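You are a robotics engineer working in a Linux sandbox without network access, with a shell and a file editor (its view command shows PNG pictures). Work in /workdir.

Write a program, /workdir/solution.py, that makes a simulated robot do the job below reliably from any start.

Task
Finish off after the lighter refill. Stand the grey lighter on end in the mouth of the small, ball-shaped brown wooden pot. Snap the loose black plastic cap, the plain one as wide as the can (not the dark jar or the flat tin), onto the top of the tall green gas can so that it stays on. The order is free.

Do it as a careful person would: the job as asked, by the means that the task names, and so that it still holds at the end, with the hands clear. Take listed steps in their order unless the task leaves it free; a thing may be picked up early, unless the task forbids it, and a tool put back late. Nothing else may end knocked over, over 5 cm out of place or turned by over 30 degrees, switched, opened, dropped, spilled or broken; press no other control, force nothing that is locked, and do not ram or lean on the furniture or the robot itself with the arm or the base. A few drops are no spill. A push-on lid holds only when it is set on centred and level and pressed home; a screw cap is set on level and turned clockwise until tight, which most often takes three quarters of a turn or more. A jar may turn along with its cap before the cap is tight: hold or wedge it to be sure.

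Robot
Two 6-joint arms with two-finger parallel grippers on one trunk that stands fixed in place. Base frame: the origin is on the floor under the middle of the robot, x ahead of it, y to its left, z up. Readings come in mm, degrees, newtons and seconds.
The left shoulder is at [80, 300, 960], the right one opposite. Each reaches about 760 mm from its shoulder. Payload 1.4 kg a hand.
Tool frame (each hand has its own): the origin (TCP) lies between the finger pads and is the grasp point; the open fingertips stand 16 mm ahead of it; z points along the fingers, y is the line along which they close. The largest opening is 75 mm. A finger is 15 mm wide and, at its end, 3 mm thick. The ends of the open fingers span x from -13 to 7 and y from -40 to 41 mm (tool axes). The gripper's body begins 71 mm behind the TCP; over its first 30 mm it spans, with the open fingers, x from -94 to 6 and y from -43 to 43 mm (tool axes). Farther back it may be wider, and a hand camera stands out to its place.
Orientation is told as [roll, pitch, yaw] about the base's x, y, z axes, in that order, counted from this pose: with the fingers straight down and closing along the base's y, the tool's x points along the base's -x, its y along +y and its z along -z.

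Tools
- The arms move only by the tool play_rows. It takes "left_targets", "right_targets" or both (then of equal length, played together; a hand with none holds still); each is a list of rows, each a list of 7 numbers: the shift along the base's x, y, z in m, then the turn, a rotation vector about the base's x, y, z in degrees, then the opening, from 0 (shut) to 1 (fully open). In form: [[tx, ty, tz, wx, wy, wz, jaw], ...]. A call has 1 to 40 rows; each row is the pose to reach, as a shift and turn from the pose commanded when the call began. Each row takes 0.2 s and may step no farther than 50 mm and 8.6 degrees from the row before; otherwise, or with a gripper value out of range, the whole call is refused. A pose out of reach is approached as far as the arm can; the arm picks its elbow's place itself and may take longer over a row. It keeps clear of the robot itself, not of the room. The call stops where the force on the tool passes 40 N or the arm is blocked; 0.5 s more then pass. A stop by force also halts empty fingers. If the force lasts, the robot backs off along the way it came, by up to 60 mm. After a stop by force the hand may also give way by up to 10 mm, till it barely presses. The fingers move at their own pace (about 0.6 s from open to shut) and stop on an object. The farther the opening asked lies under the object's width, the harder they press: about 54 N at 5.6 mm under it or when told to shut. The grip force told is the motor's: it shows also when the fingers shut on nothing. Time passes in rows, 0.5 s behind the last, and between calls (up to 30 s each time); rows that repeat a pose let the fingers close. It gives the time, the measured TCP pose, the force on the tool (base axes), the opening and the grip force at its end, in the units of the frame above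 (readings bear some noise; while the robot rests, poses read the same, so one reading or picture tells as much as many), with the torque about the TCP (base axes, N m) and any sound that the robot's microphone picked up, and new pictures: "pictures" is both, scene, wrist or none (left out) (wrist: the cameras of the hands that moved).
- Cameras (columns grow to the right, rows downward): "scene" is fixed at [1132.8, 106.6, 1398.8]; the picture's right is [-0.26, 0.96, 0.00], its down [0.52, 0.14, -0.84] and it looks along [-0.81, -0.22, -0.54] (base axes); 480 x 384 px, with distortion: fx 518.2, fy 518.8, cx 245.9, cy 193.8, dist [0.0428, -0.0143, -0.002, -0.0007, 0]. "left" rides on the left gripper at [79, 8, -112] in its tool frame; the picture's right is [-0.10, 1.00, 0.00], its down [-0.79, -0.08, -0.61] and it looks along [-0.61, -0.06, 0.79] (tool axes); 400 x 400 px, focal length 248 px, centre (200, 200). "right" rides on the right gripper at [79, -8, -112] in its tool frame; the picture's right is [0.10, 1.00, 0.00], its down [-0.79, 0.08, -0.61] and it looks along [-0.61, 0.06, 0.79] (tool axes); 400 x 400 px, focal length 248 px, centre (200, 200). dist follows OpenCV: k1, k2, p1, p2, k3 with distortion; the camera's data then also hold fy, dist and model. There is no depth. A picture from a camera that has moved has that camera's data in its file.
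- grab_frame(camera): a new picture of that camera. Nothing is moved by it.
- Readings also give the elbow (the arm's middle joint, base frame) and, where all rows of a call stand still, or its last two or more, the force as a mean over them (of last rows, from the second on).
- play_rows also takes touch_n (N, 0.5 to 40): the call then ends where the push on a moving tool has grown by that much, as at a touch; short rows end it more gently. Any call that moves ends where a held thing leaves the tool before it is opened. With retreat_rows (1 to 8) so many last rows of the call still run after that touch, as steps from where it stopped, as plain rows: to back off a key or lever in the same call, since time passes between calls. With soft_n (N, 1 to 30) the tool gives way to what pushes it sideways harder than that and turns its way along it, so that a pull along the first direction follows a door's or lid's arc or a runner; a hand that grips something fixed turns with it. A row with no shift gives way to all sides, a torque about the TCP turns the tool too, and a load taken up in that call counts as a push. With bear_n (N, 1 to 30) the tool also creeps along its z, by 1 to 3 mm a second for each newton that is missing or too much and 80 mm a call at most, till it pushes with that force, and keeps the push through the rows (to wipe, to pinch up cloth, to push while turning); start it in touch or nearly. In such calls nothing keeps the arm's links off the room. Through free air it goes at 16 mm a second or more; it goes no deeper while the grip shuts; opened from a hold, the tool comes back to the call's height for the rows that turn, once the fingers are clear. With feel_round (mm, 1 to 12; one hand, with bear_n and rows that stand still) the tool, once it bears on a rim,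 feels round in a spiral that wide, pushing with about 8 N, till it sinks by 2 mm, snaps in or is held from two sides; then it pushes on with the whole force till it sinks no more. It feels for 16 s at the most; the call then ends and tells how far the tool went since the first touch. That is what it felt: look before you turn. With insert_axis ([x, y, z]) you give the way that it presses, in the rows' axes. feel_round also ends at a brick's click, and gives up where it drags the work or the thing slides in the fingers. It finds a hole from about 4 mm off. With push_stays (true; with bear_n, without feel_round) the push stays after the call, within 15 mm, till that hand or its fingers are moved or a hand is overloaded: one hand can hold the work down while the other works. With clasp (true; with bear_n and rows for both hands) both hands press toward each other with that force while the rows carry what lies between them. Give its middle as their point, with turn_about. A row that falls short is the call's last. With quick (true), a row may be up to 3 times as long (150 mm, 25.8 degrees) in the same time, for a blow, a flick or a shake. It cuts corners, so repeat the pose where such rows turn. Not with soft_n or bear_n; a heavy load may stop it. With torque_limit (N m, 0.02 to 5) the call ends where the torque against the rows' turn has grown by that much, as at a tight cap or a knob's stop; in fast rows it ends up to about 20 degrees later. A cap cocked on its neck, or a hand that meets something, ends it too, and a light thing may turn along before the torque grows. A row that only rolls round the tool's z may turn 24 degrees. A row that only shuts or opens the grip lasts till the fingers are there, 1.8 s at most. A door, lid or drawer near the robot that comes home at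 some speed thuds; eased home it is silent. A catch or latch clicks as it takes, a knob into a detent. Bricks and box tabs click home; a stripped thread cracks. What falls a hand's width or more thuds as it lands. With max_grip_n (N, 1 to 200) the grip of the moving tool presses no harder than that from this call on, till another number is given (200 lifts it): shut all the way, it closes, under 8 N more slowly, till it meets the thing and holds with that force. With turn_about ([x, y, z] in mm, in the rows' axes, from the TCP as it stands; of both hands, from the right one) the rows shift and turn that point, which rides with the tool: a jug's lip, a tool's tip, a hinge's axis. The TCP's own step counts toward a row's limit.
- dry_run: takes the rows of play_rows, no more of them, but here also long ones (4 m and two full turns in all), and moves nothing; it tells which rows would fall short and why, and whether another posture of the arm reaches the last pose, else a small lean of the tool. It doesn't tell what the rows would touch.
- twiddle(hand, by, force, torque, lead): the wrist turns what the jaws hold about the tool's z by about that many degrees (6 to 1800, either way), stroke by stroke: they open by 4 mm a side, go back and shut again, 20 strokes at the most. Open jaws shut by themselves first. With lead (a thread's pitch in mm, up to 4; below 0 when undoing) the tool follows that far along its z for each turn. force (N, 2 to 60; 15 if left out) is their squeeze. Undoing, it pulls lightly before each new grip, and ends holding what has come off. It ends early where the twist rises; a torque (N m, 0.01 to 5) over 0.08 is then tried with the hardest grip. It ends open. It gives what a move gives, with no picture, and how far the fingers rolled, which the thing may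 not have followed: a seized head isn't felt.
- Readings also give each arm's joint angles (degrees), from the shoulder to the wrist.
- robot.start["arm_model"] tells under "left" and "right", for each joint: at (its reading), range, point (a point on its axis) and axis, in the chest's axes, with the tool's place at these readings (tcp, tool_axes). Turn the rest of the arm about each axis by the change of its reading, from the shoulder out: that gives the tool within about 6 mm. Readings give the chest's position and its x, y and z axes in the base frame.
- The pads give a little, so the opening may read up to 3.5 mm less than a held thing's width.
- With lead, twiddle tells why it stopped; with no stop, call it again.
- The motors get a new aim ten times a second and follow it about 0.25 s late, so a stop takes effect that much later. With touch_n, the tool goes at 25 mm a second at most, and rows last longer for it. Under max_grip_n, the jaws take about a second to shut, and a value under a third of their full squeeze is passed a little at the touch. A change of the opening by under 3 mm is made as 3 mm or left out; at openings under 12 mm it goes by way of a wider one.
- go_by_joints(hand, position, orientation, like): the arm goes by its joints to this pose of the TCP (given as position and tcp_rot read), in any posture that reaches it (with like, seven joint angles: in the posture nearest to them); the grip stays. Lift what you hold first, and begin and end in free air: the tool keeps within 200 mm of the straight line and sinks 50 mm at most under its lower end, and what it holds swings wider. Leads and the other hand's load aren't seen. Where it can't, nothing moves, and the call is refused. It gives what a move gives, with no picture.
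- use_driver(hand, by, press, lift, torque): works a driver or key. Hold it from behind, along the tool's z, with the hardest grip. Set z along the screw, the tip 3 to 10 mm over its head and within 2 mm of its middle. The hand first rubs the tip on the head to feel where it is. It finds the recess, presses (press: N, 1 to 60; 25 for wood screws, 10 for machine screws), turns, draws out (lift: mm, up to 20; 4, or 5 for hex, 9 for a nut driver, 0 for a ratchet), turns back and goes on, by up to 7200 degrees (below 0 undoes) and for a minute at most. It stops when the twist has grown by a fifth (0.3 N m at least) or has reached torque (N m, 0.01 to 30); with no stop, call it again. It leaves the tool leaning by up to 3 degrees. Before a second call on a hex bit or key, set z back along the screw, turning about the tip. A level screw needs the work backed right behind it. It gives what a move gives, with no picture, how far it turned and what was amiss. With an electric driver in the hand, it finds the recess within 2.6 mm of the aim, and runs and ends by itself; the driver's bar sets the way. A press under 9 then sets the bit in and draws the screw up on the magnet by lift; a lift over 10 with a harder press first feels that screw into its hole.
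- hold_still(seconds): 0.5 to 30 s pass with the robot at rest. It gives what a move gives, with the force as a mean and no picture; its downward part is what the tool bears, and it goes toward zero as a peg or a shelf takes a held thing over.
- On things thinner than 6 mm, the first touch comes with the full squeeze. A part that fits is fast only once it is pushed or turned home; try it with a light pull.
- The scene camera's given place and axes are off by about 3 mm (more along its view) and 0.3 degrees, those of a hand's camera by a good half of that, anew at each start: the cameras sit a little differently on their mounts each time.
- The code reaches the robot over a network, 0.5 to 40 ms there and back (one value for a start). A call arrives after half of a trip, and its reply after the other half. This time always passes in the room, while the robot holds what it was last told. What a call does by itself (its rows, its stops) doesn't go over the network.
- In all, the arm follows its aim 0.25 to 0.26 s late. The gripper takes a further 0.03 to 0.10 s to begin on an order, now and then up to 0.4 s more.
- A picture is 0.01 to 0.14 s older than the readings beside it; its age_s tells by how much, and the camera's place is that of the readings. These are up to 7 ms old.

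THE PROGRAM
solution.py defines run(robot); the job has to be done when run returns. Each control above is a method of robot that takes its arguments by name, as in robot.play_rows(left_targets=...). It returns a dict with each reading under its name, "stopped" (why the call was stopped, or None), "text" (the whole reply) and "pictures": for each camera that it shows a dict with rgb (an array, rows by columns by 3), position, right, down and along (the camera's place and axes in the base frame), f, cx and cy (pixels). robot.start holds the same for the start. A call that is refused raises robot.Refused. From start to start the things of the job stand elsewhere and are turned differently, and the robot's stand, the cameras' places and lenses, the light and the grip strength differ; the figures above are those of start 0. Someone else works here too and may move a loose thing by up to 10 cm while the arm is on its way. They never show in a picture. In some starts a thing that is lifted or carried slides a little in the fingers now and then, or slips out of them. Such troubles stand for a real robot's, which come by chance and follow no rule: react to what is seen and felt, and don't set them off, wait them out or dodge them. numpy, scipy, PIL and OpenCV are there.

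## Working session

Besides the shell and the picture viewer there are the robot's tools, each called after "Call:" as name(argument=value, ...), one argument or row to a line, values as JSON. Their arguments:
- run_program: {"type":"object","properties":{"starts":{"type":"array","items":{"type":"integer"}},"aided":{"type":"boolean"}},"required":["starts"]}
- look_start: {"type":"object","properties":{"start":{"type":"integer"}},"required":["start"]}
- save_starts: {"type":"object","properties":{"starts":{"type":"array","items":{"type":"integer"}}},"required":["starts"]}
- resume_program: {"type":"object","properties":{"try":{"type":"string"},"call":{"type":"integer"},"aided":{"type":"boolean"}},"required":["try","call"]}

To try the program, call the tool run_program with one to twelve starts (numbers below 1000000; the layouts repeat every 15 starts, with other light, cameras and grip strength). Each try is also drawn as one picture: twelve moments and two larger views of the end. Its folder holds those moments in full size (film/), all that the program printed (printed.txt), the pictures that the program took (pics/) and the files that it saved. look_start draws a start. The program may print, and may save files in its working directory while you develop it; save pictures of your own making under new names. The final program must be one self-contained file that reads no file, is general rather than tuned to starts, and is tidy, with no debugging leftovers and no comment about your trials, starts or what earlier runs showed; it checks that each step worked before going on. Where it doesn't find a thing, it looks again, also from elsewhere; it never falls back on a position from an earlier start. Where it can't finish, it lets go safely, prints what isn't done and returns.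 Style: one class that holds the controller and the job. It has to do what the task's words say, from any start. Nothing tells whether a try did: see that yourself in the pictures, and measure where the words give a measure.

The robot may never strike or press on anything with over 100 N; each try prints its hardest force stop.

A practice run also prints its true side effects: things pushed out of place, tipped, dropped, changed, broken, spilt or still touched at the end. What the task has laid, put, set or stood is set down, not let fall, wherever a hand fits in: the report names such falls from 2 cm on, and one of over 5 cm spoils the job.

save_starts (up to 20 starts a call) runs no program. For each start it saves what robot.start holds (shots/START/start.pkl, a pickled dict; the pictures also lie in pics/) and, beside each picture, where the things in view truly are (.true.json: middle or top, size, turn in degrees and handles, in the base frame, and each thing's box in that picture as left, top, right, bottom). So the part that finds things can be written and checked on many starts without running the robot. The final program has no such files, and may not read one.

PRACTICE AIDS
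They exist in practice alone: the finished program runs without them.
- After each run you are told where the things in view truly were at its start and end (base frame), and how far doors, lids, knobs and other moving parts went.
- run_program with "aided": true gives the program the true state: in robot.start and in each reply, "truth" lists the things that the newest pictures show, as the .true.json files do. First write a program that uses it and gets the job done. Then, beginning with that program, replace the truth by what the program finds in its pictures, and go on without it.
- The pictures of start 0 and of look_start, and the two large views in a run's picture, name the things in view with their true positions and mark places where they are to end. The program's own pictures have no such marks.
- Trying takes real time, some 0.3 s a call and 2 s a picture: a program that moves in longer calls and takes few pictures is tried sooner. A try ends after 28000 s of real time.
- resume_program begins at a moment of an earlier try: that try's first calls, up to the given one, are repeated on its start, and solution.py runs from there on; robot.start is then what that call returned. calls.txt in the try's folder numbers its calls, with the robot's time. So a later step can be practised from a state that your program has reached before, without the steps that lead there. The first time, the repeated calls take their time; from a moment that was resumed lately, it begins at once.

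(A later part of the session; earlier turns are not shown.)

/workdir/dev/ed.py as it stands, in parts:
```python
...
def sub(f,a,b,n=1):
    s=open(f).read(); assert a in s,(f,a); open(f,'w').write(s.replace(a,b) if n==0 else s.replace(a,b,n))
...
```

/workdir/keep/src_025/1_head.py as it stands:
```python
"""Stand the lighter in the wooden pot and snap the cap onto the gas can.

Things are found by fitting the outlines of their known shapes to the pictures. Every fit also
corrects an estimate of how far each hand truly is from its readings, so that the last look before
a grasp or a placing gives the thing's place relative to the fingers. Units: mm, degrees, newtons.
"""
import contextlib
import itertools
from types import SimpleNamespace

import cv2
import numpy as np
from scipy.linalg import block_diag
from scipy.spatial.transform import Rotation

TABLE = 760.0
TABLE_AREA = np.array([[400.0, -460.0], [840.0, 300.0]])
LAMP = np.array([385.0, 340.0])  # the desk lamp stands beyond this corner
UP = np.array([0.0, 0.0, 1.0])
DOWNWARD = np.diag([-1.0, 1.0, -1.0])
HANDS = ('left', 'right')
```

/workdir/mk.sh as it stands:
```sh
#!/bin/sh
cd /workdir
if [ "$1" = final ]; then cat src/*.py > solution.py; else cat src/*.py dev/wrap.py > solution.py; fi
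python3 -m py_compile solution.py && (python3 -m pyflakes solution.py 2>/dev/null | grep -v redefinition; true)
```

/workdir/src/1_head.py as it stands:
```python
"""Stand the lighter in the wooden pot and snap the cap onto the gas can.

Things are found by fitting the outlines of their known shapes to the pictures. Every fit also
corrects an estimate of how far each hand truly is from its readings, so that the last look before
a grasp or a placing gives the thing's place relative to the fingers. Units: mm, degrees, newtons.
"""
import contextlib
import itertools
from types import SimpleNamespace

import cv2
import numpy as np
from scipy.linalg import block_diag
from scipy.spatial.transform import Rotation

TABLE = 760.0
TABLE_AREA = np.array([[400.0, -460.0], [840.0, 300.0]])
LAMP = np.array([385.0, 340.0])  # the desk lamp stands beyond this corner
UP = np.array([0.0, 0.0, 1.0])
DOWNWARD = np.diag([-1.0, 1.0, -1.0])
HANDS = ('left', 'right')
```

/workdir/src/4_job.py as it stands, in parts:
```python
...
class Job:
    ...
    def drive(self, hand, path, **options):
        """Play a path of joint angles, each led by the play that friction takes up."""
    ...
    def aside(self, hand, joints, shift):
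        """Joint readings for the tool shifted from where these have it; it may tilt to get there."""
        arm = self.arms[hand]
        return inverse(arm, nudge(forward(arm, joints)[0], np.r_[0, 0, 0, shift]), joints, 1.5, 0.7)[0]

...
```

```bash
cd /workdir && sed -n 331,760p src/4_job*
```

```text
                pose=guess, covariance=self.expectation(view, name, guess).covariance * np.outer(*[[1, 1, 0, 0, 0, 1]] * 2)), 4)]

        def expect(pose):
            rest = lying(pose[1], heading(pose[0][:, 2]), LIGHTER_HALF) if name == 'lighter' else standing(pose[1])
            return self.expectation(view, name, rest, anew=True)

        fit = locate(view, name, guesses, 28, expect, JUDGES.get(name))
        if fit.merit < SEARCH_MERIT[name]:
            return False
        if any(np.hypot(*(fit.pose[1] - pose[1])[:2]) < 30 for thing, pose in self.places.items() if thing != name):
            return False
        self.learn(name, fit)
        return True

    def observe(self, camera, wanted=()):
        """Take a picture, confirm the known things in it and seek the wanted ones. Returns those seen."""
        view = self.view = self.look(camera)
        if self.capped:
            view.shapes['can'] = CAPPED_CAN
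        known = [name for name in THINGS if name in self.places]
        if view.hand and not self.arms[camera].sighted:
            known.sort(key=lambda name: -self.match(view, name).merit)
        seen = [name for name in known if self.track(view, name)]
        for name in THINGS:
            near = self.places[name][1] if name in self.places else None
            missed = name == 'can' and name in known and name not in seen and self.match(view, name).shown > 0.4
            if (missed or name in wanted and name not in seen) and self.search(view, name, near):
                seen.append(name)
        if view.hand and seen:
            self.arms[camera].sighted = True
        return seen

    def watch(self, hand, name):
        """Look at a thing that the hand is about to work on; it has to be where it was."""
        before = self.places[name][1]
        if name not in self.observe(hand):
            self.reading = self.robot.hold_still(seconds=0.5)
            self.fade(hand, 0.5)
            if name not in self.observe(hand, [name]):
                self.forget(name)
                raise RuntimeError(f'the {name} is not where it was')
        if np.linalg.norm(self.places[name][1] - before) > 20:
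            raise RuntimeError(f'the {name} has moved')

    def forget(self, name):
        self.hints[name] = self.places.pop(name)[1]

    def overlook(self, hand, point, wanted=()):
        """Look down on a point of the table from high up, as steeply as the arm can. Returns what is seen."""
        for pitch in range(6, 52, 3):
            axes = attitude(self.bearing(hand, point), pitch)
            lens, sight = axes @ LENS, axes @ SIGHT
            pose = axes, np.r_[point[:2], TABLE] + sight * (235 + lens[2]) / sight[2] - lens
            if self.feasible(hand, [pose], 75) > 40:
                self.park(other(hand))
                self.travel(hand, pose, TABLE + 170)
                self.set_jaw(hand, 75)
                return self.observe(hand, wanted)
        return []

    def find(self, name):
        """Make sure that a thing's place is known, looking from one place after another."""
        if name in self.places or name != 'lighter' and name in self.observe('scene', [name]):
            return
        hint = self.hints.get(name, self.places['can'][1] - [0, 50, 0] if 'can' in self.places else SURVEY[1])
        hand = 'left' if self.arms['right'].load else 'right'
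        for point in [hint] + sorted(SURVEY, key=lambda point: np.linalg.norm((point - hint)[:2])):
            if name in self.overlook(hand, point, {name, 'can', 'torch'} - set(self.places)):
                return
        raise RuntimeError(f'the {name} is not to be seen')

    def park(self, hand):
        point, side = self.tool(hand)[1], 1 if hand == 'left' else -1
        if point[0] > 420 or point[1] * side < 230 or point[2] < TABLE + 100:
            self.travel(hand, (attitude(0, 8), np.array([340.0, 260 * side, TABLE + 200])), TABLE + 170)

    # Grasping

    def take(self, hand, name, grasp, standoffs, tolerances, beneath=()):
        """Come at a thing by steps, correcting by sight, then grip it and lift it a little."""
        arm = self.arms[hand]
        self.travel(hand, shifted(grasp(), *standoffs[0]))
        self.set_jaw(hand, OPENING[name])
        self.watch(hand, name)
        for standoff in standoffs[1:]:
            if self.feasible(hand, [grasp()], OPENING[name], (name, *beneath), 1.5) < 0:
                raise RuntimeError(f'the way to the {name} is blocked')
            self.move(hand, shifted(grasp(), *standoff), mm=15)
            if any(standoff):
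                self.watch(hand, name)
        self.settle(hand, grasp, lambda: self.watch(hand, name), PAD, tolerances)
        axes, foot = self.places[name]
        axes = turn([0, 0, heading(grasp()[0][:, 1]) - 90]) if name == 'cap' else axes
        self.set_jaw(hand, 0, GRIP_FORCE[name])
        grip = compose(invert(self.tool(hand)), (axes, foot))
        if not GRIP_WIDTH[name][0] < self.opening(hand) < GRIP_WIDTH[name][1]:
            self.release(hand, OPENING[name])
            self.forget(name)
            raise RuntimeError(f'the fingers missed the {name}')
        arm.load, arm.origin = name, (axes, foot)
        arm.grip = arm.seat = grip[0], grip[1] - [0, on_axis(grip, BULK[name][1] / 2)[1], 0]
        self.forget(name)
        self.withdraw(hand, 0, 30)
        self.look(hand)

    def release(self, hand, width, back=0.0, up=50.0):
        """Open the fingers and take them away. What they held is taken to stay where it is."""
        self.arms[hand].load = None
        self.set_jaw(hand, width)
        self.withdraw(hand, back, up)

    def set_down(self, hand, spot):
        arm, name = self.arms[hand], self.arms[hand].load

        def over(height):
            return shifted(compose(spot, invert(arm.grip)), up=height)

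        self.travel(hand, over(35), TABLE + 70)
        self.observe(hand)
        self.move(hand, over(-2.5), mm=6)
        self.release(hand, min(OPENING[name] + 6, 75), 15, 55)

    def assume(self, name, pose, doubt):
        self.places[name] = pose
        self.covariance[SLOTS[name]] = self.covariance[:, SLOTS[name]] = 0
        self.covariance[SLOTS[name], SLOTS[name]] = spread(doubt, doubt, doubt)

    def holder(self, name):
        return next((hand for hand in HANDS if self.arms[hand].load == name), None)

    def holding_at(self, hand, point, yaw):
        """The tool pose at the given heading that has its load upright with its foot at the point."""
        axes, foot = self.arms[hand].grip
        axis = axes[:, 2]
        pitch = np.degrees(np.arctan2(-axis[0], -axis[2]))
        lean = np.degrees(np.arcsin(axis[1]))
        tool = attitude(yaw, pitch, lean)
        return tool, point - tool @ foot

    # The cap

    def cap_grasp(self, yaw, pitch):
        return pinch(self.places['cap'][1] + 12 * UP, yaw, pitch)

    def fetch_cap(self):
        self.find('can')
        self.find('cap')
        can, cap, plans = self.places['can'][1], self.places['cap'][1], []
        for hand in HANDS:
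            reaches = [pitch for pitch in range(32, 56, 4) if self.feasible(hand, [pinch(
                can + (CAP_SEAT + z) * UP, self.bearing(hand, can), pitch) for z in (12, 45)], 75, ('can', 'cap'), 3) > 0]
            for pitch in (40, 44, 48, 52):
                if pitch in reaches:
                    for swing in (0, -15, 15, -30, 30):
                        yaw = self.bearing(hand, cap) + swing
                        grasp = self.cap_grasp(yaw, pitch)
                        room = self.feasible(hand, [grasp, shifted(grasp, 25, 60)], 75, ('cap',), 3)
                        spare = min(pitch - reaches[0], 8) + 3 * (hand == 'left')
                        plans.append((min(room, 15) + spare - 0.05 * (abs(swing) + pitch), hand, yaw, pitch))
        merit, hand, yaw, pitch = max(plans, default=(-np.inf,) * 4)
        if merit < 0:
            raise RuntimeError('the cap is out of reach')
        self.prepare(hand, (can + cap) / 2)
        self.take(hand, 'cap', lambda: self.cap_grasp(yaw, pitch), [(35, 75), (10, 40), (0, 0)], (3, 3, 3))

    def prepare(self, hand, point):
        """Get the other arm out of the way, and have this one's error measured before it comes near a point."""
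        self.park(other(hand))
        if not self.arms[hand].sighted:
            self.overlook(hand, point)

    def seat_cap(self, hand):
        self.find('can')

        def over(height):
            can = self.places['can'][1]
            return self.holding_at(hand, can + height * UP, self.bearing(hand, can))

        def check():
            self.watch(hand, 'can')

        goal = over(CAN_TOP + 22)
        self.travel(hand, goal, goal[1][2])
        check()
        self.move(hand, over(CAN_TOP + 6), mm=10)
        check()
        for height, tolerances in ((CAP_SEAT + 16, (2.5, 2, 4)), (CAP_SEAT + 7, (1.5, 1.2, 3))):
            self.move(hand, over(height), mm=6)
            self.settle(hand, lambda: over(height), check, self.arms[hand].grip[1], tolerances)
        self.move(hand, over(CAP_SEAT - 1), mm=4)
        self.look(hand)
        self.release(hand, 75, 55, 25)
        self.capped = True
        self.check_cap(hand)

    def check_cap(self, camera):
        """See that the cap sits on the can, level and centred."""
        self.watch(camera, 'can')
        self.assume('cap', standing(self.places['can'][1], CAP_SEAT), 1.0)
        self.capped = self.track(self.view, 'cap')
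        self.forget('cap')
        if not self.capped:
            self.snapped = False
            raise RuntimeError('the cap is not on the can')

    def press_cap(self):
        """One short push with the shut fingertips; the joints are bent for it just as the force will bend them back."""
        can, plans = self.places['can'][1], []
        top = CAP_SEAT + CAP_HEIGHT + 1
        for hand in HANDS:
            yaw = self.bearing(hand, can)
            plans += [(pitch, hand, yaw) for pitch in range(16, 62, 3) if self.feasible(
                hand, [pinch(can + (top + z) * UP, yaw, pitch) for z in (0, 25)], 0, ('can', 'cap'), 3) > 0][:1]
        if not plans:
            raise RuntimeError('the can is out of reach')
        pitch, hand, yaw = min(plans)
        axes, tip = attitude(yaw, pitch), np.array([5.0, 0.0, 16.0])

        def over(height):
            return axes, self.places['can'][1] + (CAP_SEAT + CAP_HEIGHT + height) * UP - axes @ tip

        def check():
            self.watch(hand, 'can')

        self.prepare(hand, can)
        self.travel(hand, shifted(over(25), 30), TABLE + 240)
        self.check_cap(hand)
        self.set_jaw(hand, 0)
        self.move(hand, over(18), mm=12)
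        while not self.snapped and self.presses < len(PRESSES):
            check()
            self.move(hand, over(5), mm=6)
            self.settle(hand, lambda: over(5), check, tip, (2.5, 2, 2.5))
            joints, here = self.joints(hand), self.tool(hand)
            jacobian = forward(self.arms[hand], joints)[1]
            sink = np.degrees(jacobian[5] + np.radians(np.cross(jacobian[:3].T, here[0] @ tip))[:, 2]) / 1000
            force, rows = PRESSES[self.presses]
            self.presses += 1
            bent = joints - np.degrees(sink * force / STIFFNESS)
            self.drive(hand, [bent] * rows + [joints, self.aside(hand, joints, 12 * UP)], quick=True)
        self.move(hand, shifted(over(25), 30))
        self.set_jaw(hand, 75)
        self.check_cap(hand)
        self.park(hand)
        if not self.snapped:
            raise RuntimeError('the cap does not snap')

    def advance_cap(self):
        if self.holder('cap'):
            self.seat_cap(self.holder('cap'))
        elif self.capped:
            self.press_cap()
        else:
            self.fetch_cap()
        return self.snapped

    # The lighter

    def lighter_grasp(self, pose, distance, flip, pitch, lean):
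        return pinch(on_axis(pose, distance) - (4.3 - 0.27 * abs(lean)) * UP, heading(pose[0][:, 2]) + flip, pitch, lean)

    def lighter_ways(self, hand, place, ways, margin=2.5):
        """Those ways to take the lighter that are free and in reach, the best first."""
        rated = []
        for way in ways:
            grasp = self.lighter_grasp(place, *way)
            room = self.feasible(hand, [grasp, shifted(grasp, up=50)], OPENING['lighter'], ('lighter',), margin)
            if room > 3:
                rated.append((min(room, 11) - 0.7 * abs(way[3]) + 0.02 * abs(way[2]), way))
        return [way for _, way in sorted(rated, reverse=True)]

    def plan_lighter(self):
        """A hand and a way to take the lighter for standing it up, or else for laying it down better."""
        for way in self.lighter_ways('right', self.places['lighter'], STANDING_WAYS):
            return 'right', way
        self.seek_spots()
        place = self.places['lighter']
        for hand in HANDS[::-1]:
            for way in self.lighter_ways(hand, place, CARRYING_WAYS):
                if self.choose_spot(hand, compose(invert(self.lighter_grasp(place, *way)), place), 4):
                    return hand, way
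        raise RuntimeError('the lighter is out of reach')

    def fetch_lighter(self):
        self.find('lighter')
        hand, way = self.plan_lighter()
        self.prepare(hand, self.places['lighter'][1])
        self.take(hand, 'lighter', lambda: self.lighter_grasp(self.places['lighter'], *way),
                  [(25 * (way[2] > 20), 65), (0, 25), (0, 4)], (4, 2, 1))

    def seek_spots(self):
        """Find bare places where the lighter can lie across the right arm's reach and be taken for standing it up."""
        self.overlook('right', np.array([520.0, -270.0, TABLE]), ['pot'])
        self.aim_camera(self.view)
        xs, ys = np.arange(400.0, 620, 2), np.arange(-480.0, -40, 2)
        bare, options = bare_table(self.view, xs, ys), []
        for i, j, swing in itertools.product(range(10, 80, 5), range(20, len(ys) - 20, 10), (86, 93, 79, -86, -93)):
            middle = np.array([xs[i], ys[j], TABLE])
            yaw = self.bearing('right', middle) + swing
            ends = np.round([i, j] + np.outer([-17, 0, 17], along(yaw)[:2])).astype(int)
            border = bare[tuple(ends.T)].min()
            if border > 20:
                cost = 0.4 * xs[i] + 0.03 * abs(ys[j] + 260) - min(border, 42) + 0.5 * abs(abs(swing) - 86) + 5 * (swing < 0)
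                options.append((cost, lying(middle - 40 * along(yaw), yaw, LIGHTER_HALF)))
        options.sort(key=lambda option: option[0])
        good = (spot for _, spot in options if self.feasible('right', [
            shifted(self.lighter_grasp(spot, *STANDING_WAYS[0]), up=up) for up in (0, 50)], 45, ('lighter',), 3) > 15)
        self.spots = list(itertools.islice(good, 40))

    def choose_spot(self, hand, grip, margin, tilt=0):
        """The best bare place at which this grip can lay the lighter down, one end first by tilt, or None."""
        for axes, foot in self.spots:
            spot = axes @ turn([0, tilt, 0]), foot + max(LIGHTER_BODY * np.sin(np.radians(tilt)), 0) * UP
            poses = [shifted(compose(spot, invert(grip)), up=up) for up in (0, 35)]
            if self.feasible(hand, poses, 45, ('lighter',), margin) > 8:
                return spot
        return None

    def lay_lighter(self, hand):
        for margin, tilt in ((4, 0), (2, 0), (2, 4), (2, -4), (2, 8), (2, -8), (2, 13), (2, -13)):
            spot = self.choose_spot(hand, self.arms[hand].grip, margin, tilt)
            if spot:
                self.set_down(hand, spot)
                self.assume('lighter', lying(spot[1], heading(spot[0][:, 2]), LIGHTER_HALF), 5)
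                return self.watch(hand, 'lighter')
        raise RuntimeError('there is no room to turn the lighter')

    def stand_lighter(self, hand):
        self.find('pot')
        arm, pot = self.arms[hand], self.places['pot'][1]
        plans = []
        for swing in (0, 15, -15, 30, -30, 45, -45):
            yaw = self.bearing(hand, pot) + swing
            poses = [shifted(self.holding_at(hand, pot + z * UP, yaw), back) for z, back in ((POT_FLOOR + 2, 0), (65, 0), (65, 50))]
            plans.append((min(self.feasible(hand, poses, 40, ('pot',), 3), 18) - 0.05 * abs(swing), yaw))
        room, yaw = max(plans)
        if room < 0:
            raise RuntimeError('the pot is out of reach')

        def over(height, back=0.0):
            return shifted(self.holding_at(hand, self.places['pot'][1] + height * UP, yaw), back)

        goal = over(POT_HEIGHT + 12, 55)
        self.travel(hand, goal, goal[1][2] - 40)
        self.watch(hand, 'pot')
        for height in (POT_HEIGHT + 9, POT_FLOOR + 17):
            self.move(hand, over(height), mm=10)
            self.settle(hand, lambda: over(height), lambda: self.watch(hand, 'pot'), arm.grip[1], (2, 1.5, 5))
        self.move(hand, over(POT_FLOOR + 1), mm=5)
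        self.release(hand, 55, 65, 20)
        self.check_lighter()

    def check_lighter(self):
        """See from above that the lighter fills the pot's dark mouth."""
        self.hints['lighter'] = self.places['pot'][1]
        self.overlook('right', self.places['pot'][1])
        light = mouth_light(self.view, self.places['pot'])
        self.stood = len(light) > 50 and np.median(light) > 0.2
        if not self.stood:
            raise RuntimeError('the lighter is not in the pot')

    def advance_lighter(self):
        hand = self.holder('lighter')
        if not hand:
            self.fetch_lighter()
        elif self.arms[hand].grip[0][2, 2] < -0.2:
            self.stand_lighter(hand)
        else:
            self.lay_lighter(hand)
        return self.stood

    # The whole job

    def let_go(self, hand):
        """Put the load back where it was taken from, or else straight down."""
        arm = self.arms[hand]
        with contextlib.suppress(RuntimeError, self.robot.Refused):
            if arm.load:
                self.set_down(hand, arm.origin)
        with contextlib.suppress(RuntimeError, self.robot.Refused):
            if arm.load:
                axes, foot = compose(self.tool(hand), arm.grip)
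                self.withdraw(hand, 0, TABLE - (SHAPES[arm.load][0].points @ axes.T + foot)[:, 2].min())
        with contextlib.suppress(RuntimeError, self.robot.Refused):
            if arm.load:
                self.release(hand, 75)

    def persist(self, advance):
        """Advance a part of the job step by step until it is done or has met too many setbacks."""
        setbacks = 0
        for _ in range(30):
            try:
                if advance():
                    return True
            except (RuntimeError, self.robot.Refused) as trouble:
                print(f'Setback: {trouble}.')
                setbacks += 1
                if setbacks > 4:
                    break
        for hand in HANDS:
            self.let_go(hand)
        return False

    def run(self):
        self.observe('scene', ['can', 'pot', 'cap', 'torch'])
        if not self.persist(self.advance_lighter):
            print('Not done: the lighter does not stand in the pot.')
        if not self.persist(self.advance_cap):
            print('Not done: the cap is not snapped onto the can.')
        for hand in HANDS:
            with contextlib.suppress(RuntimeError, self.robot.Refused):
                self.park(hand)
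        self.observe('scene')


def run(robot):
    Job(robot).run()
```

```bash
cd /workdir && cat dev/wrap.py dev/ed.py dev/sm.py dev/mock.py
```

```text
# ---- dev wrapper
import pickle as _pk, time as _time, traceback as _tb
_NAMES = {'can': 'butane can', 'cap': 'can cap', 'pot': 'small wooden pot', 'lighter': 'pocket lighter', 'torch': 'pocket torch'}
_LOG = []
def _log(*a):
    _LOG.append(' '.join(str(x) for x in a))
def _r(v, n=1):
    return np.round(np.array(v, float), n).tolist()


class _Rob:
    def __init__(s, robot):
        s.r, s.start, s.Refused, s.calls, s.truth, s.t = robot, robot.start, robot.Refused, [], {}, 0
        s.note(robot.start)
    def note(s, o):
        for t in o.get('truth') or []:
            s.truth[t['name']] = t
        s.t = o.get('t', s.t)
    def __getattr__(s, name):
        def call(**k):
            o = getattr(s.r, name)(**k)
            s.calls.append((name, k, o)); s.note(o)
            if name != 'grab_frame':
                h = 'left' if 'left_targets' in k else 'right'
                rows = k.get(h + '_targets') or []
                _log(f'#{len(s.calls)} t={s.t} {name} {h} n={len(rows)}', {a: b for a, b in k.items() if 'targets' not in a} or '', o[h + '_position'], o[h + '_tcp_rot'], 'w', o[h + '_grip_width'], 'F', o[h + '_force'], o['stopped'] or '', o.get('heard') or '')
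            return o
        return call


class Dev(Job):
    def __init__(s, robot):
        s.shots = []; s.moves = []
        super().__init__(robot)
    def look(s, camera):
        s._ov = []
        s.shots.append([len(s.robot.calls) + 1, camera, None, s._ov])
        v = super().look(camera)
        s.shots[-1][2] = v.rgb
        return v
    def draw(s, view, name, fit, ok):
        if hasattr(fit, 'pose'):
            s._ov.append((name, ok, fit.merit, [project(view, p)[0] for _, p, _ in outline(view, view.shapes[name], fit.pose)]))
    def tr(s, name):
        t = s.robot.truth.get(_NAMES[name])
        return t
    def say(s, how, view, name, ok):
        fit = _LAST[0]
        msg = f'   [{len(s.robot.calls)} {view.hand or "scene"}] {how} {name} {"ok" if ok else "NO"} merit {fit.merit:.2f}'
        if hasattr(fit, 'pose'):
            msg += f' m {fit.match:.2f} sh {fit.shown:.2f} sur {fit.surprise:.1f} tw {_r(fit.twist[3:])}'
        if name in s.places:
            p = s.places[name]
            c = on_axis(p, BULK[name][1] / 2)
            msg += f' at {_r(c)}'
            if name == 'lighter': msg += f' hd {heading(p[0][:, 2]):.1f}'
            t = s.tr(name)
            if t and 'centre' in t:
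                msg += f' err {_r((c - t["centre"])[:2])} true {t["centre"]} tilt {t.get("tilt")}'
                if name == 'lighter': msg += f' {t["yaw"] + 90}'
        if how == 'search' or name == s.focus or s.focus is None and (ok or fit.shown > 0.15) and name != 'torch': _log(msg)
    def track(s, view, name):
        ok = super().track(view, name); s.say('track', view, name, ok); s._ov.append((name, ok) + _LAST[1]); return ok
    def search(s, view, name, *a, **k):
        ok = super().search(view, name, *a, **k); s.say('search', view, name, ok); s._ov.append((name, ok) + _LAST[1]); return ok
    def drive(s, hand, path, **k):
        j0 = s.joints(hand)
        try:
            return super().drive(hand, path, **k)
        finally:
            arm = s.arms[hand]
            _LOG[-1] += f' | miss {_r(twist_between(forward(arm, path[-1])[0], forward(arm, s.joints(hand))[0])[3:])}'
            s.moves.append((hand, j0, path[-1], s.joints(hand), len(path), k))
    focus = None
    def watch(s, hand, name, *a, **k):
        s.focus = name
        try:
            return super().watch(hand, name, *a, **k)
        finally:
            s.focus = None
    def check_grip(s, view):
        arm = s.arms[view.hand]; name = arm.load; seat = arm.seat
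        try:
            return super().check_grip(view)
        finally:
            fit = _LAST[0]; s._ov.append((name, fit.merit > .45) + _LAST[1])
            _log(f'   [{len(s.robot.calls)}] grip {name} merit {fit.merit:.2f}', f'steady {_PREV[0].merit:.2f}', f'tw {_r(fit.twist)}' if hasattr(fit, 'pose') else '', 'SLID' if arm.seat is not seat else '', 'foot', _r(arm.grip[1]), 'pitch', _r(np.degrees(np.arctan2(-arm.grip[0][0, 2], -arm.grip[0][2, 2]))), s.trs(name, compose(s.tool(view.hand), arm.grip)))
    def trs(s, name, p):
        t = s.tr(name)
        return f'err {_r(on_axis(p, BULK[name][1] / 2) - t["centre"])} true {t["centre"]} tilt {t["tilt"]}' if t else ''


def _trace(name):
    def f(s, *a, **k):
        _log('==', name, [x for x in a if isinstance(x, str)])
        return getattr(Job, name)(s, *a, **k)
    setattr(Dev, name, f)
for _n in 'find take release fetch_cap seat_cap press_cap fetch_lighter seek_spots set_down let_go check_lighter check_cap lay_lighter stand_lighter settle overlook recover review'.split():
    if hasattr(Job, _n): _trace(_n)

_LAST = [None, None]; _PREV = [None]
_locate = locate
def locate(view, name, *a, **k):
    _PREV[0] = _LAST[0]
    fit = _LAST[0] = _locate(view, name, *a, **k)
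    _LAST[1] = (fit.merit, [project(view, p)[0] for _, p, _ in outline(view, view.shapes[name], fit.pose)] if hasattr(fit, 'pose') else [])
    return fit

_print = print
def print(*a):
    _log('!!', *a); _print(*a)


def run(robot):
    rob = _Rob(robot); job = Dev(rob); t0 = _time.process_time()
    try:
        job.run()
    except Exception:
        print(_tb.format_exc())
    finally:
        _print('t', rob.t, 'calls', len(rob.calls), 'pics', len(job.shots), 'cpu', round(_time.process_time() - t0))
        open('log.txt', 'w').write('\n'.join(_LOG) + '\n')
        _pk.dump(dict(start=robot.start, calls=rob.calls, moves=job.moves), open('calls.pkl', 'wb'))
        _pk.dump(job.shots, open('shots.pkl', 'wb'))
V='/workdir/src/2_vision.py'; J='/workdir/src/4_job.py'; A='/workdir/src/3_arm.py'; W='/workdir/dev/wrap.py'; H='/workdir/src/1_head.py'
def sub(f,a,b,n=1):
    s=open(f).read(); assert a in s,(f,a); open(f,'w').write(s.replace(a,b) if n==0 else s.replace(a,b,n))
def method(name,new,f=J,indent='    '):
    """replace a def by new text"""
    import re
    s=open(f).read(); m=re.search(r'^%sdef %s\(.*?(?=^\n(%s(def |#|@)|\n|\S)|\Z)'%(indent,name,indent),s,re.S|re.M); assert m,name
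    open(f,'w').write(s[:m.start()]+new.lstrip('\n')+s[m.end()+(0 if new.strip() else 1):])
"""sm.py prefix : short summary of runs"""
import sys,glob,re
for d in sorted(glob.glob('/workdir/runs/'+sys.argv[1]+'*'),key=lambda d:int(d.split('start')[1])):
    L=open(d+'/log.txt').read().split('\n'); o=[]; n=0
    for l in L:
        m=re.match(r'#(\d+)',l)
        if m: n=m.group(1)
        if l.startswith('!!'): o.append(f'{n}:'+l[3:90])
        elif l.startswith('== ') and l.split()[1] in('fetch_cap','seat_cap','press_cap','fetch_lighter','lay_lighter','stand_lighter'): o.append(''.join(w[0] for w in l.split()[1].split('_')).upper()+str(n))
        elif 'SLID' in l: o.append('slid'+l.split()[0][1:-1])
        elif re.search(r' (thud|snap)',l): o.append(re.search(r'(thud|snap)',l).group(1)+n)
    print(d.split('/')[-1],' '.join(o),'end',n)
"""kinematic mock: planning test with faked vision. mock.py n seed [move]"""
from lib import *
import json,time,traceback,lib
LAY=[]
for s in range(15):
    T={}
    for f in glob.glob(f'/workdir/shots/{s}/pics/*scene*.true.json'):
        d=json.load(open(f)); d=d if isinstance(d,list) else next(v for v in d.values() if isinstance(v,list))
        T.update({t['name']:t for t in d})
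    LAY.append((np.array(T['butane can']['centre'][:2],float),np.array(T['small wooden pot']['centre'][:2],float)))
class Rob:
    Refused=KeyError
    def __init__(s,lay,rng,move):
        s.start=pickle.load(open(f'/workdir/shots/{lay}/start.pkl','rb')); s.rd=dict(s.start); s.rng=rng
        s.arms={h:make_arm(s.start,h) for h in HANDS}; s.q={h:a.home.copy() for h,a in s.arms.items()}
        for a in s.arms.values(): a.limits=a.range
        s.cmd={h:forward(a,a.home)[0] for h,a in s.arms.items()}
        C=Job(s).covariance; s.off={h:rng.multivariate_normal(np.zeros(6),C[:6,:6]*.8) for h in HANDS}
        can,pot=LAY[lay]; s.edge=can[0]-69; s.held={}; s.rows=0; s.calls=0; s.snap=False; s.worst=(99,'')
        s.T={'can':standing(can),'pot':standing(pot),'cap':standing(can+[101,-163]),'torch':standing(can+[166,-96]),'lighter':lying(can+[-61,-71.5],5,LIGHTER_HALF)}
        s.note=''
        if move:
            name=move if move in s.T else rng.choice(['can','cap','pot','lighter'])
            for _ in range(200):
                d=rng.uniform(50,100)*along(rng.uniform(0,360)); p=(turn([0,0,rng.normal()*25])@s.T[name][0],s.T[name][1]+d); c=on_axis(p,BULK[name][1]/2)
                if min(c[0],p[1][0])>s.edge+30 and all(np.hypot(*(c-on_axis(q,BULK[n][1]/2))[:2])>68 for n,q in s.T.items() if n!=name): break
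            s.T[name]=p; s.note=f'{name}->{c[:2].round()}'
        s.update()
    def true(s,h): return forward(s.arms[h],s.q[h]+s.off[h])[0]
    def update(s):
        for h in HANDS:
            p=forward(s.arms[h],s.q[h])[0]; s.rd[h+'_position']=p[1]; s.rd[h+'_tcp_rot']=Rotation.from_matrix(p[0]@DOWNWARD).as_euler('xyz',degrees=True); s.rd[h+'_joint angles']=np.insert(s.q[h],2,0)
            if h in s.held: s.T[s.held[h][0]]=compose(s.true(h),s.held[h][1])
        s.rd['stopped']=None
    def hold_still(s,**k): return dict(s.rd)
    def play_rows(s,max_grip_n=None,quick=False,**k):
        (key,rows),=k.items(); h=key[:-8]; o=s.cmd[h]; s.calls+=1; s.rd['heard']=None
        assert len(rows)<=40,'too many rows'
        for r in rows:
            p=nudge(o,np.r_[r[3:6],np.array(r[:3])*1000]); t=twist_between(s.cmd[h],p); assert np.linalg.norm(t[:3])<8.6*(1+2*quick) and np.linalg.norm(t[3:])<50*(1+2*quick)
            s.cmd[h]=p; q=inverse(s.arms[h],p,s.q[h],0)[0]; s.rows+=1
            s.q[h]=np.clip(s.q[h],q-PLAY,q+PLAY); s.update(); w=r[6]*75; tp=s.true(h)
            if h in s.held and w>GRIP_WIDTH[s.held[h][0]][0]:
                n=s.held.pop(h)[0]; P=s.T[n]
                if n=='cap' and P[1][2]>900: s.T[n]=standing(s.T['can'][1],CAP_SEAT); assert np.hypot(*(P[1]-s.T[n][1])[:2])<8
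                elif abs(P[0][2,2])<.5: s.T[n]=lying(P[1],heading(P[0][:,2]),LIGHTER_HALF if n=='lighter' else CAP_RADIUS)
            elif h not in s.held and w==0:
                for n in ('cap','lighter'):
                    l=compose(invert(s.T[n]),(tp[0],tp[0]@PAD+tp[1]))[1]
                    if np.hypot(*l[:2])<14 and 0<l[2]<BULK[n][1]-3 and max_grip_n and max_grip_n<100: s.held[h]=(n,compose(invert(tp),s.T[n]))
                tip=tp[0]@[5,0,16]+tp[1]
                if quick: s.snap=True; s.rd['heard']='snap'
            s.rd[h+'_grip_width']=w=({'cap':49,'lighter':23}[s.held[h][0]] if h in s.held else w)
            B=hand_balls(h,w); B[:,:3]=B[:,:3]@tp[0].T+tp[1]
            for n in ('can','torch','pot'):
                c=clearance(B,s.T[n][1],BULK[n][0],TABLE+BULK[n][1]-(13 if n=='can' else 0))
                if not(n=='can' and s.T['cap'][1][2]>900): s.worst=min(s.worst,(round(c),n))
        return dict(s.rd)
class M(Job):
    def look(s,camera):
        if camera=='scene': return SimpleNamespace(shapes={},hand=None,told=(np.eye(3),np.array([1133,107,1399.])))
        a=s.arms[camera]
        if a.load: a.grip=a.seat=s.robot.held[camera][1]
        return SimpleNamespace(shapes={},hand=camera,in_tool=(np.eye(3),LENS))
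    def fake(s,view,name,prior):
        P=s.robot.T[name]
        if view.hand:
            l=compose(invert(s.robot.true(view.hand)),P); d=on_axis(l,BULK[name][1]/2)-LENS
            if d@SIGHT/np.linalg.norm(d)<.72 or np.linalg.norm(d)>520: return None
            P=compose(s.tool(view.hand),l)
        if name!='lighter': P=(turn([0,0,heading(prior.pose[0][:,0])-heading(P[0][:,0])])@P[0],P[1]) if abs(P[0][2,2])>.7 else P
        t=twist_between(prior.pose,P); Rr=spread(3,3,3 if name=='lighter' else 100,1,1,1) if view.hand else spread(3,3,100,4,4,4)
        K=prior.covariance@np.linalg.inv(prior.covariance+Rr); 
        return SimpleNamespace(prior=prior,twist=K@t,covariance=prior.covariance-K@prior.covariance,surprise=np.sqrt(t@np.linalg.solve(prior.covariance+Rr,t)))
    def match(s,view,name): return SimpleNamespace(merit=0,shown=1)
    def track(s,view,name):
        s.aim_camera(view); f=s.fake(view,name,s.expectation(view,name,s.places[name]))
        if f and f.surprise<6: s.learn(name,f); return True
        return False
    def search(s,view,name,*a,**k):
        s.aim_camera(view); f=s.fake(view,name,s.expectation(view,name,s.robot.T[name],anew=True))
        if f and s.holder(name) is None: s.learn(name,f); return True
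        return False
def bare(view,xs,ys):
    R=CUR[0]; X,Y=np.meshgrid(xs,ys,indexing='ij'); y0=R.T['torch'][1][1]-17
    return np.minimum.reduce([X-R.edge,y0-140-Y,Y-y0+440,np.hypot(X-R.T['pot'][1][0],Y-R.T['pot'][1][1])-42]).clip(0)
CUR=[None]; lib.bare_table=bare; lib.mouth_light=lambda *a:np.ones(100)
def one(a):
    i,seed,move=a; out=[]; lib.print=lambda *a:a[0]=='MOUTH' or out.append(' '.join(map(str,a)))
    R=CUR[0]=Rob(i%15,np.random.default_rng(i+1000*seed),move); j=M(R); t=time.process_time()
    try: j.run()
    except Exception: out.append(traceback.format_exc()[-500:])
    e=R.T['lighter'][1]-R.T['pot'][1]; ok=R.snap and np.hypot(*e[:2])<6 and R.T['lighter'][0][2,2]>.98
    if not ok or out or R.worst[0]<1 or seed==0: return f'{i} {"ok" if ok else "FAIL"} {R.note} can {R.T["can"][1][:2].round()} pot {R.T["pot"][1][:2].round()} rows {R.rows} calls {R.calls} cpu {time.process_time()-t:.0f} {R.worst} {out[:3]}'
if __name__=='__main__':
    from multiprocessing import Pool
    n,seed=int(sys.argv[1]),int(sys.argv[2]); move=sys.argv[3] if len(sys.argv)>3 else None
    print('\n'.join(filter(None,Pool(2).map(one,[(i,seed,move) for i in range(n)],1))))
```

```bash
cd /workdir && ls runs | tail -12 && grep -n "quick" runs/026_*/log.txt runs/025_*/log.txt | cut -c1-260
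```

```text
025_start6
025_start7
025_start8
025_start9
026_start1001
026_start2002
026_start3003
026_start4019
026_start5005
026_start6006
026_start7027
026_start8008
runs/026_start1001/log.txt:147:#91 t=147.3 play_rows left n=4 {'quick': True} [496.0, 116.7, 1003.3] [-2.2, -22.7, -20.9] w 0.0 F [-2.9, 0.2, -0.9]  snap | miss [-1.2, 1.6, -5.4]
runs/026_start2002/log.txt:171:#104 t=165.1 play_rows left n=4 {'quick': True} [499.9, 113.4, 1012.2] [1.2, -25.3, -25.1] w 0.0 F [-5.9, 2.8, -3.3]  snap | miss [-0.8, 0.4, -0.2]
runs/026_start3003/log.txt:150:#90 t=148.7 play_rows left n=4 {'quick': True} [493.7, 113.5, 998.0] [-0.1, -21.6, -22.5] w 0.0 F [-0.5, -1.0, 0.7] stopped in row 2 (left hand): the force on the tool passed its limit at 40 N (the readings are from after the sto
runs/026_start4019/log.txt:168:#103 t=158.7 play_rows left n=4 {'quick': True} [501.0, 56.7, 1015.9] [0.6, -28.0, -30.7] w 0.0 F [-4.4, 1.7, -2.7]  snap | miss [2.4, -0.1, -3.3]
runs/026_start5005/log.txt:142:#85 t=144.4 play_rows left n=4 {'quick': True} [498.9, 164.7, 1008.9] [-2.6, -20.9, -13.8] w 0.0 F [-4.6, 1.0, -1.7]   | miss [-0.8, 0.5, -0.3]
runs/026_start5005/log.txt:147:#89 t=147.7 play_rows left n=4 {'quick': True} [499.7, 163.8, 1006.9] [-2.7, -20.6, -13.7] w 0.0 F [-5.0, 1.9, -3.2]  snap | miss [-0.2, -1.0, -2.3]
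runs/026_start6006/log.txt:147:#89 t=144.2 play_rows left n=4 {'quick': True} [499.5, 108.8, 1013.7] [-2.0, -24.1, -21.3] w 0.0 F [-9.9, 5.3, -4.3]  snap | miss [-2.0, -0.8, -0.8]
runs/026_start7027/log.txt:167:#105 t=157.8 play_rows left n=4 {'quick': True} [500.3, 111.8, 1010.8] [1.6, -25.3, -26.0] w 0.0 F [-9.7, 5.8, -5.4]  snap | miss [0.8, 0.8, 1.5]
runs/026_start8008/log.txt:155:#97 t=160.7 play_rows left n=4 {'quick': True} [546.3, 166.9, 1010.2] [-0.8, -29.0, -15.2] w 0.0 F [-2.5, 0.5, -0.4]  snap | miss [0.5, 2.8, -1.3]
runs/025_start0/log.txt:177:#116 t=161.8 play_rows left n=4 {'quick': True} [545.7, 112.2, 1006.1] [0.0, -30.8, -23.3] w 0.0 F [-4.2, 2.2, -2.8]  snap | miss [-1.1, -1.0, -7.6]
runs/025_start10/log.txt:165:#101 t=157.2 play_rows left n=4 {'quick': True} [497.7, 164.3, 1006.4] [-2.3, -20.2, -13.7] w 0.0 F [-3.0, 0.9, -1.6]  snap | miss [-0.9, -0.8, -3.4]
runs/025_start11/log.txt:177:#113 t=161.7 play_rows left n=4 {'quick': True} [499.2, 115.0, 1002.6] [-2.3, -23.3, -21.7] w 0.0 F [-5.6, 2.0, -3.5]  snap | miss [0.7, -0.7, -3.6]
runs/025_start12/log.txt:146:#89 t=145.3 play_rows left n=4 {'quick': True} [498.3, 103.7, 1018.7] [-0.3, -25.7, -18.4] w 0.0 F [-4.2, 3.0, -3.8]  snap | miss [-0.1, 0.4, -2.1]
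runs/025_start14/log.txt:162:#95 t=158.1 play_rows left n=4 {'quick': True} [498.9, 55.2, 1019.2] [1.1, -28.2, -31.4] w 0.0 F [6.3, -4.0, 4.7]  snap | miss [0.2, -0.5, 0.7]
runs/025_start5/log.txt:153:#93 t=142.0 play_rows left n=4 {'quick': True} [499.6, 105.2, 1024.2] [5.5, -25.6, -28.2] w 0.0 F [5.5, -1.8, 2.7]  snap | miss [0.1, 1.6, 1.1]
runs/025_start6/log.txt:202:#133 t=186.4 play_rows left n=4 {'quick': True} [497.6, 110.1, 1019.2] [-2.4, -24.9, -21.3] w 0.0 F [-3.9, 1.7, -3.6]  snap | miss [-1.1, 0.1, -0.2]
runs/025_start7/log.txt:152:#95 t=150.9 play_rows left n=4 {'quick': True} [498.5, 114.4, 1008.8] [0.8, -24.2, -25.3] w 0.0 F [-1.3, 0.5, -1.4]  snap | miss [-2.1, 0.6, -2.4]
runs/025_start8/log.txt:147:#89 t=140.7 play_rows left n=4 {'quick': True} [497.9, 109.8, 1008.2] [-2.6, -26.5, -20.0] w 0.0 F [-4.8, 2.0, -3.1]  snap | miss [0.2, 1.3, -5.3]
runs/025_start9/log.txt:150:#90 t=147.5 play_rows left n=4 {'quick': True} [498.9, 110.9, 1013.6] [-1.8, -22.8, -22.3] w 0.0 F [-7.2, 3.1, -4.1]  snap | miss [0.6, -0.2, 1.2]
```

```bash
cd /workdir && python3 - <<'E'
import sys; sys.path.insert(0,'dev')
from ed import *
sub(J,"""            self.drive(hand, [bent] * rows + [joints, self.aside(hand, joints, 12 * UP)], quick=True)
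""","""            touch = joints + 0.4 * (bent - joints)
            self.drive(hand, [touch] + [bent] * rows + [joints, self.aside(hand, joints, 12 * UP)], quick=True)
""")
E
./mk.sh
```

```text
(no output)
```

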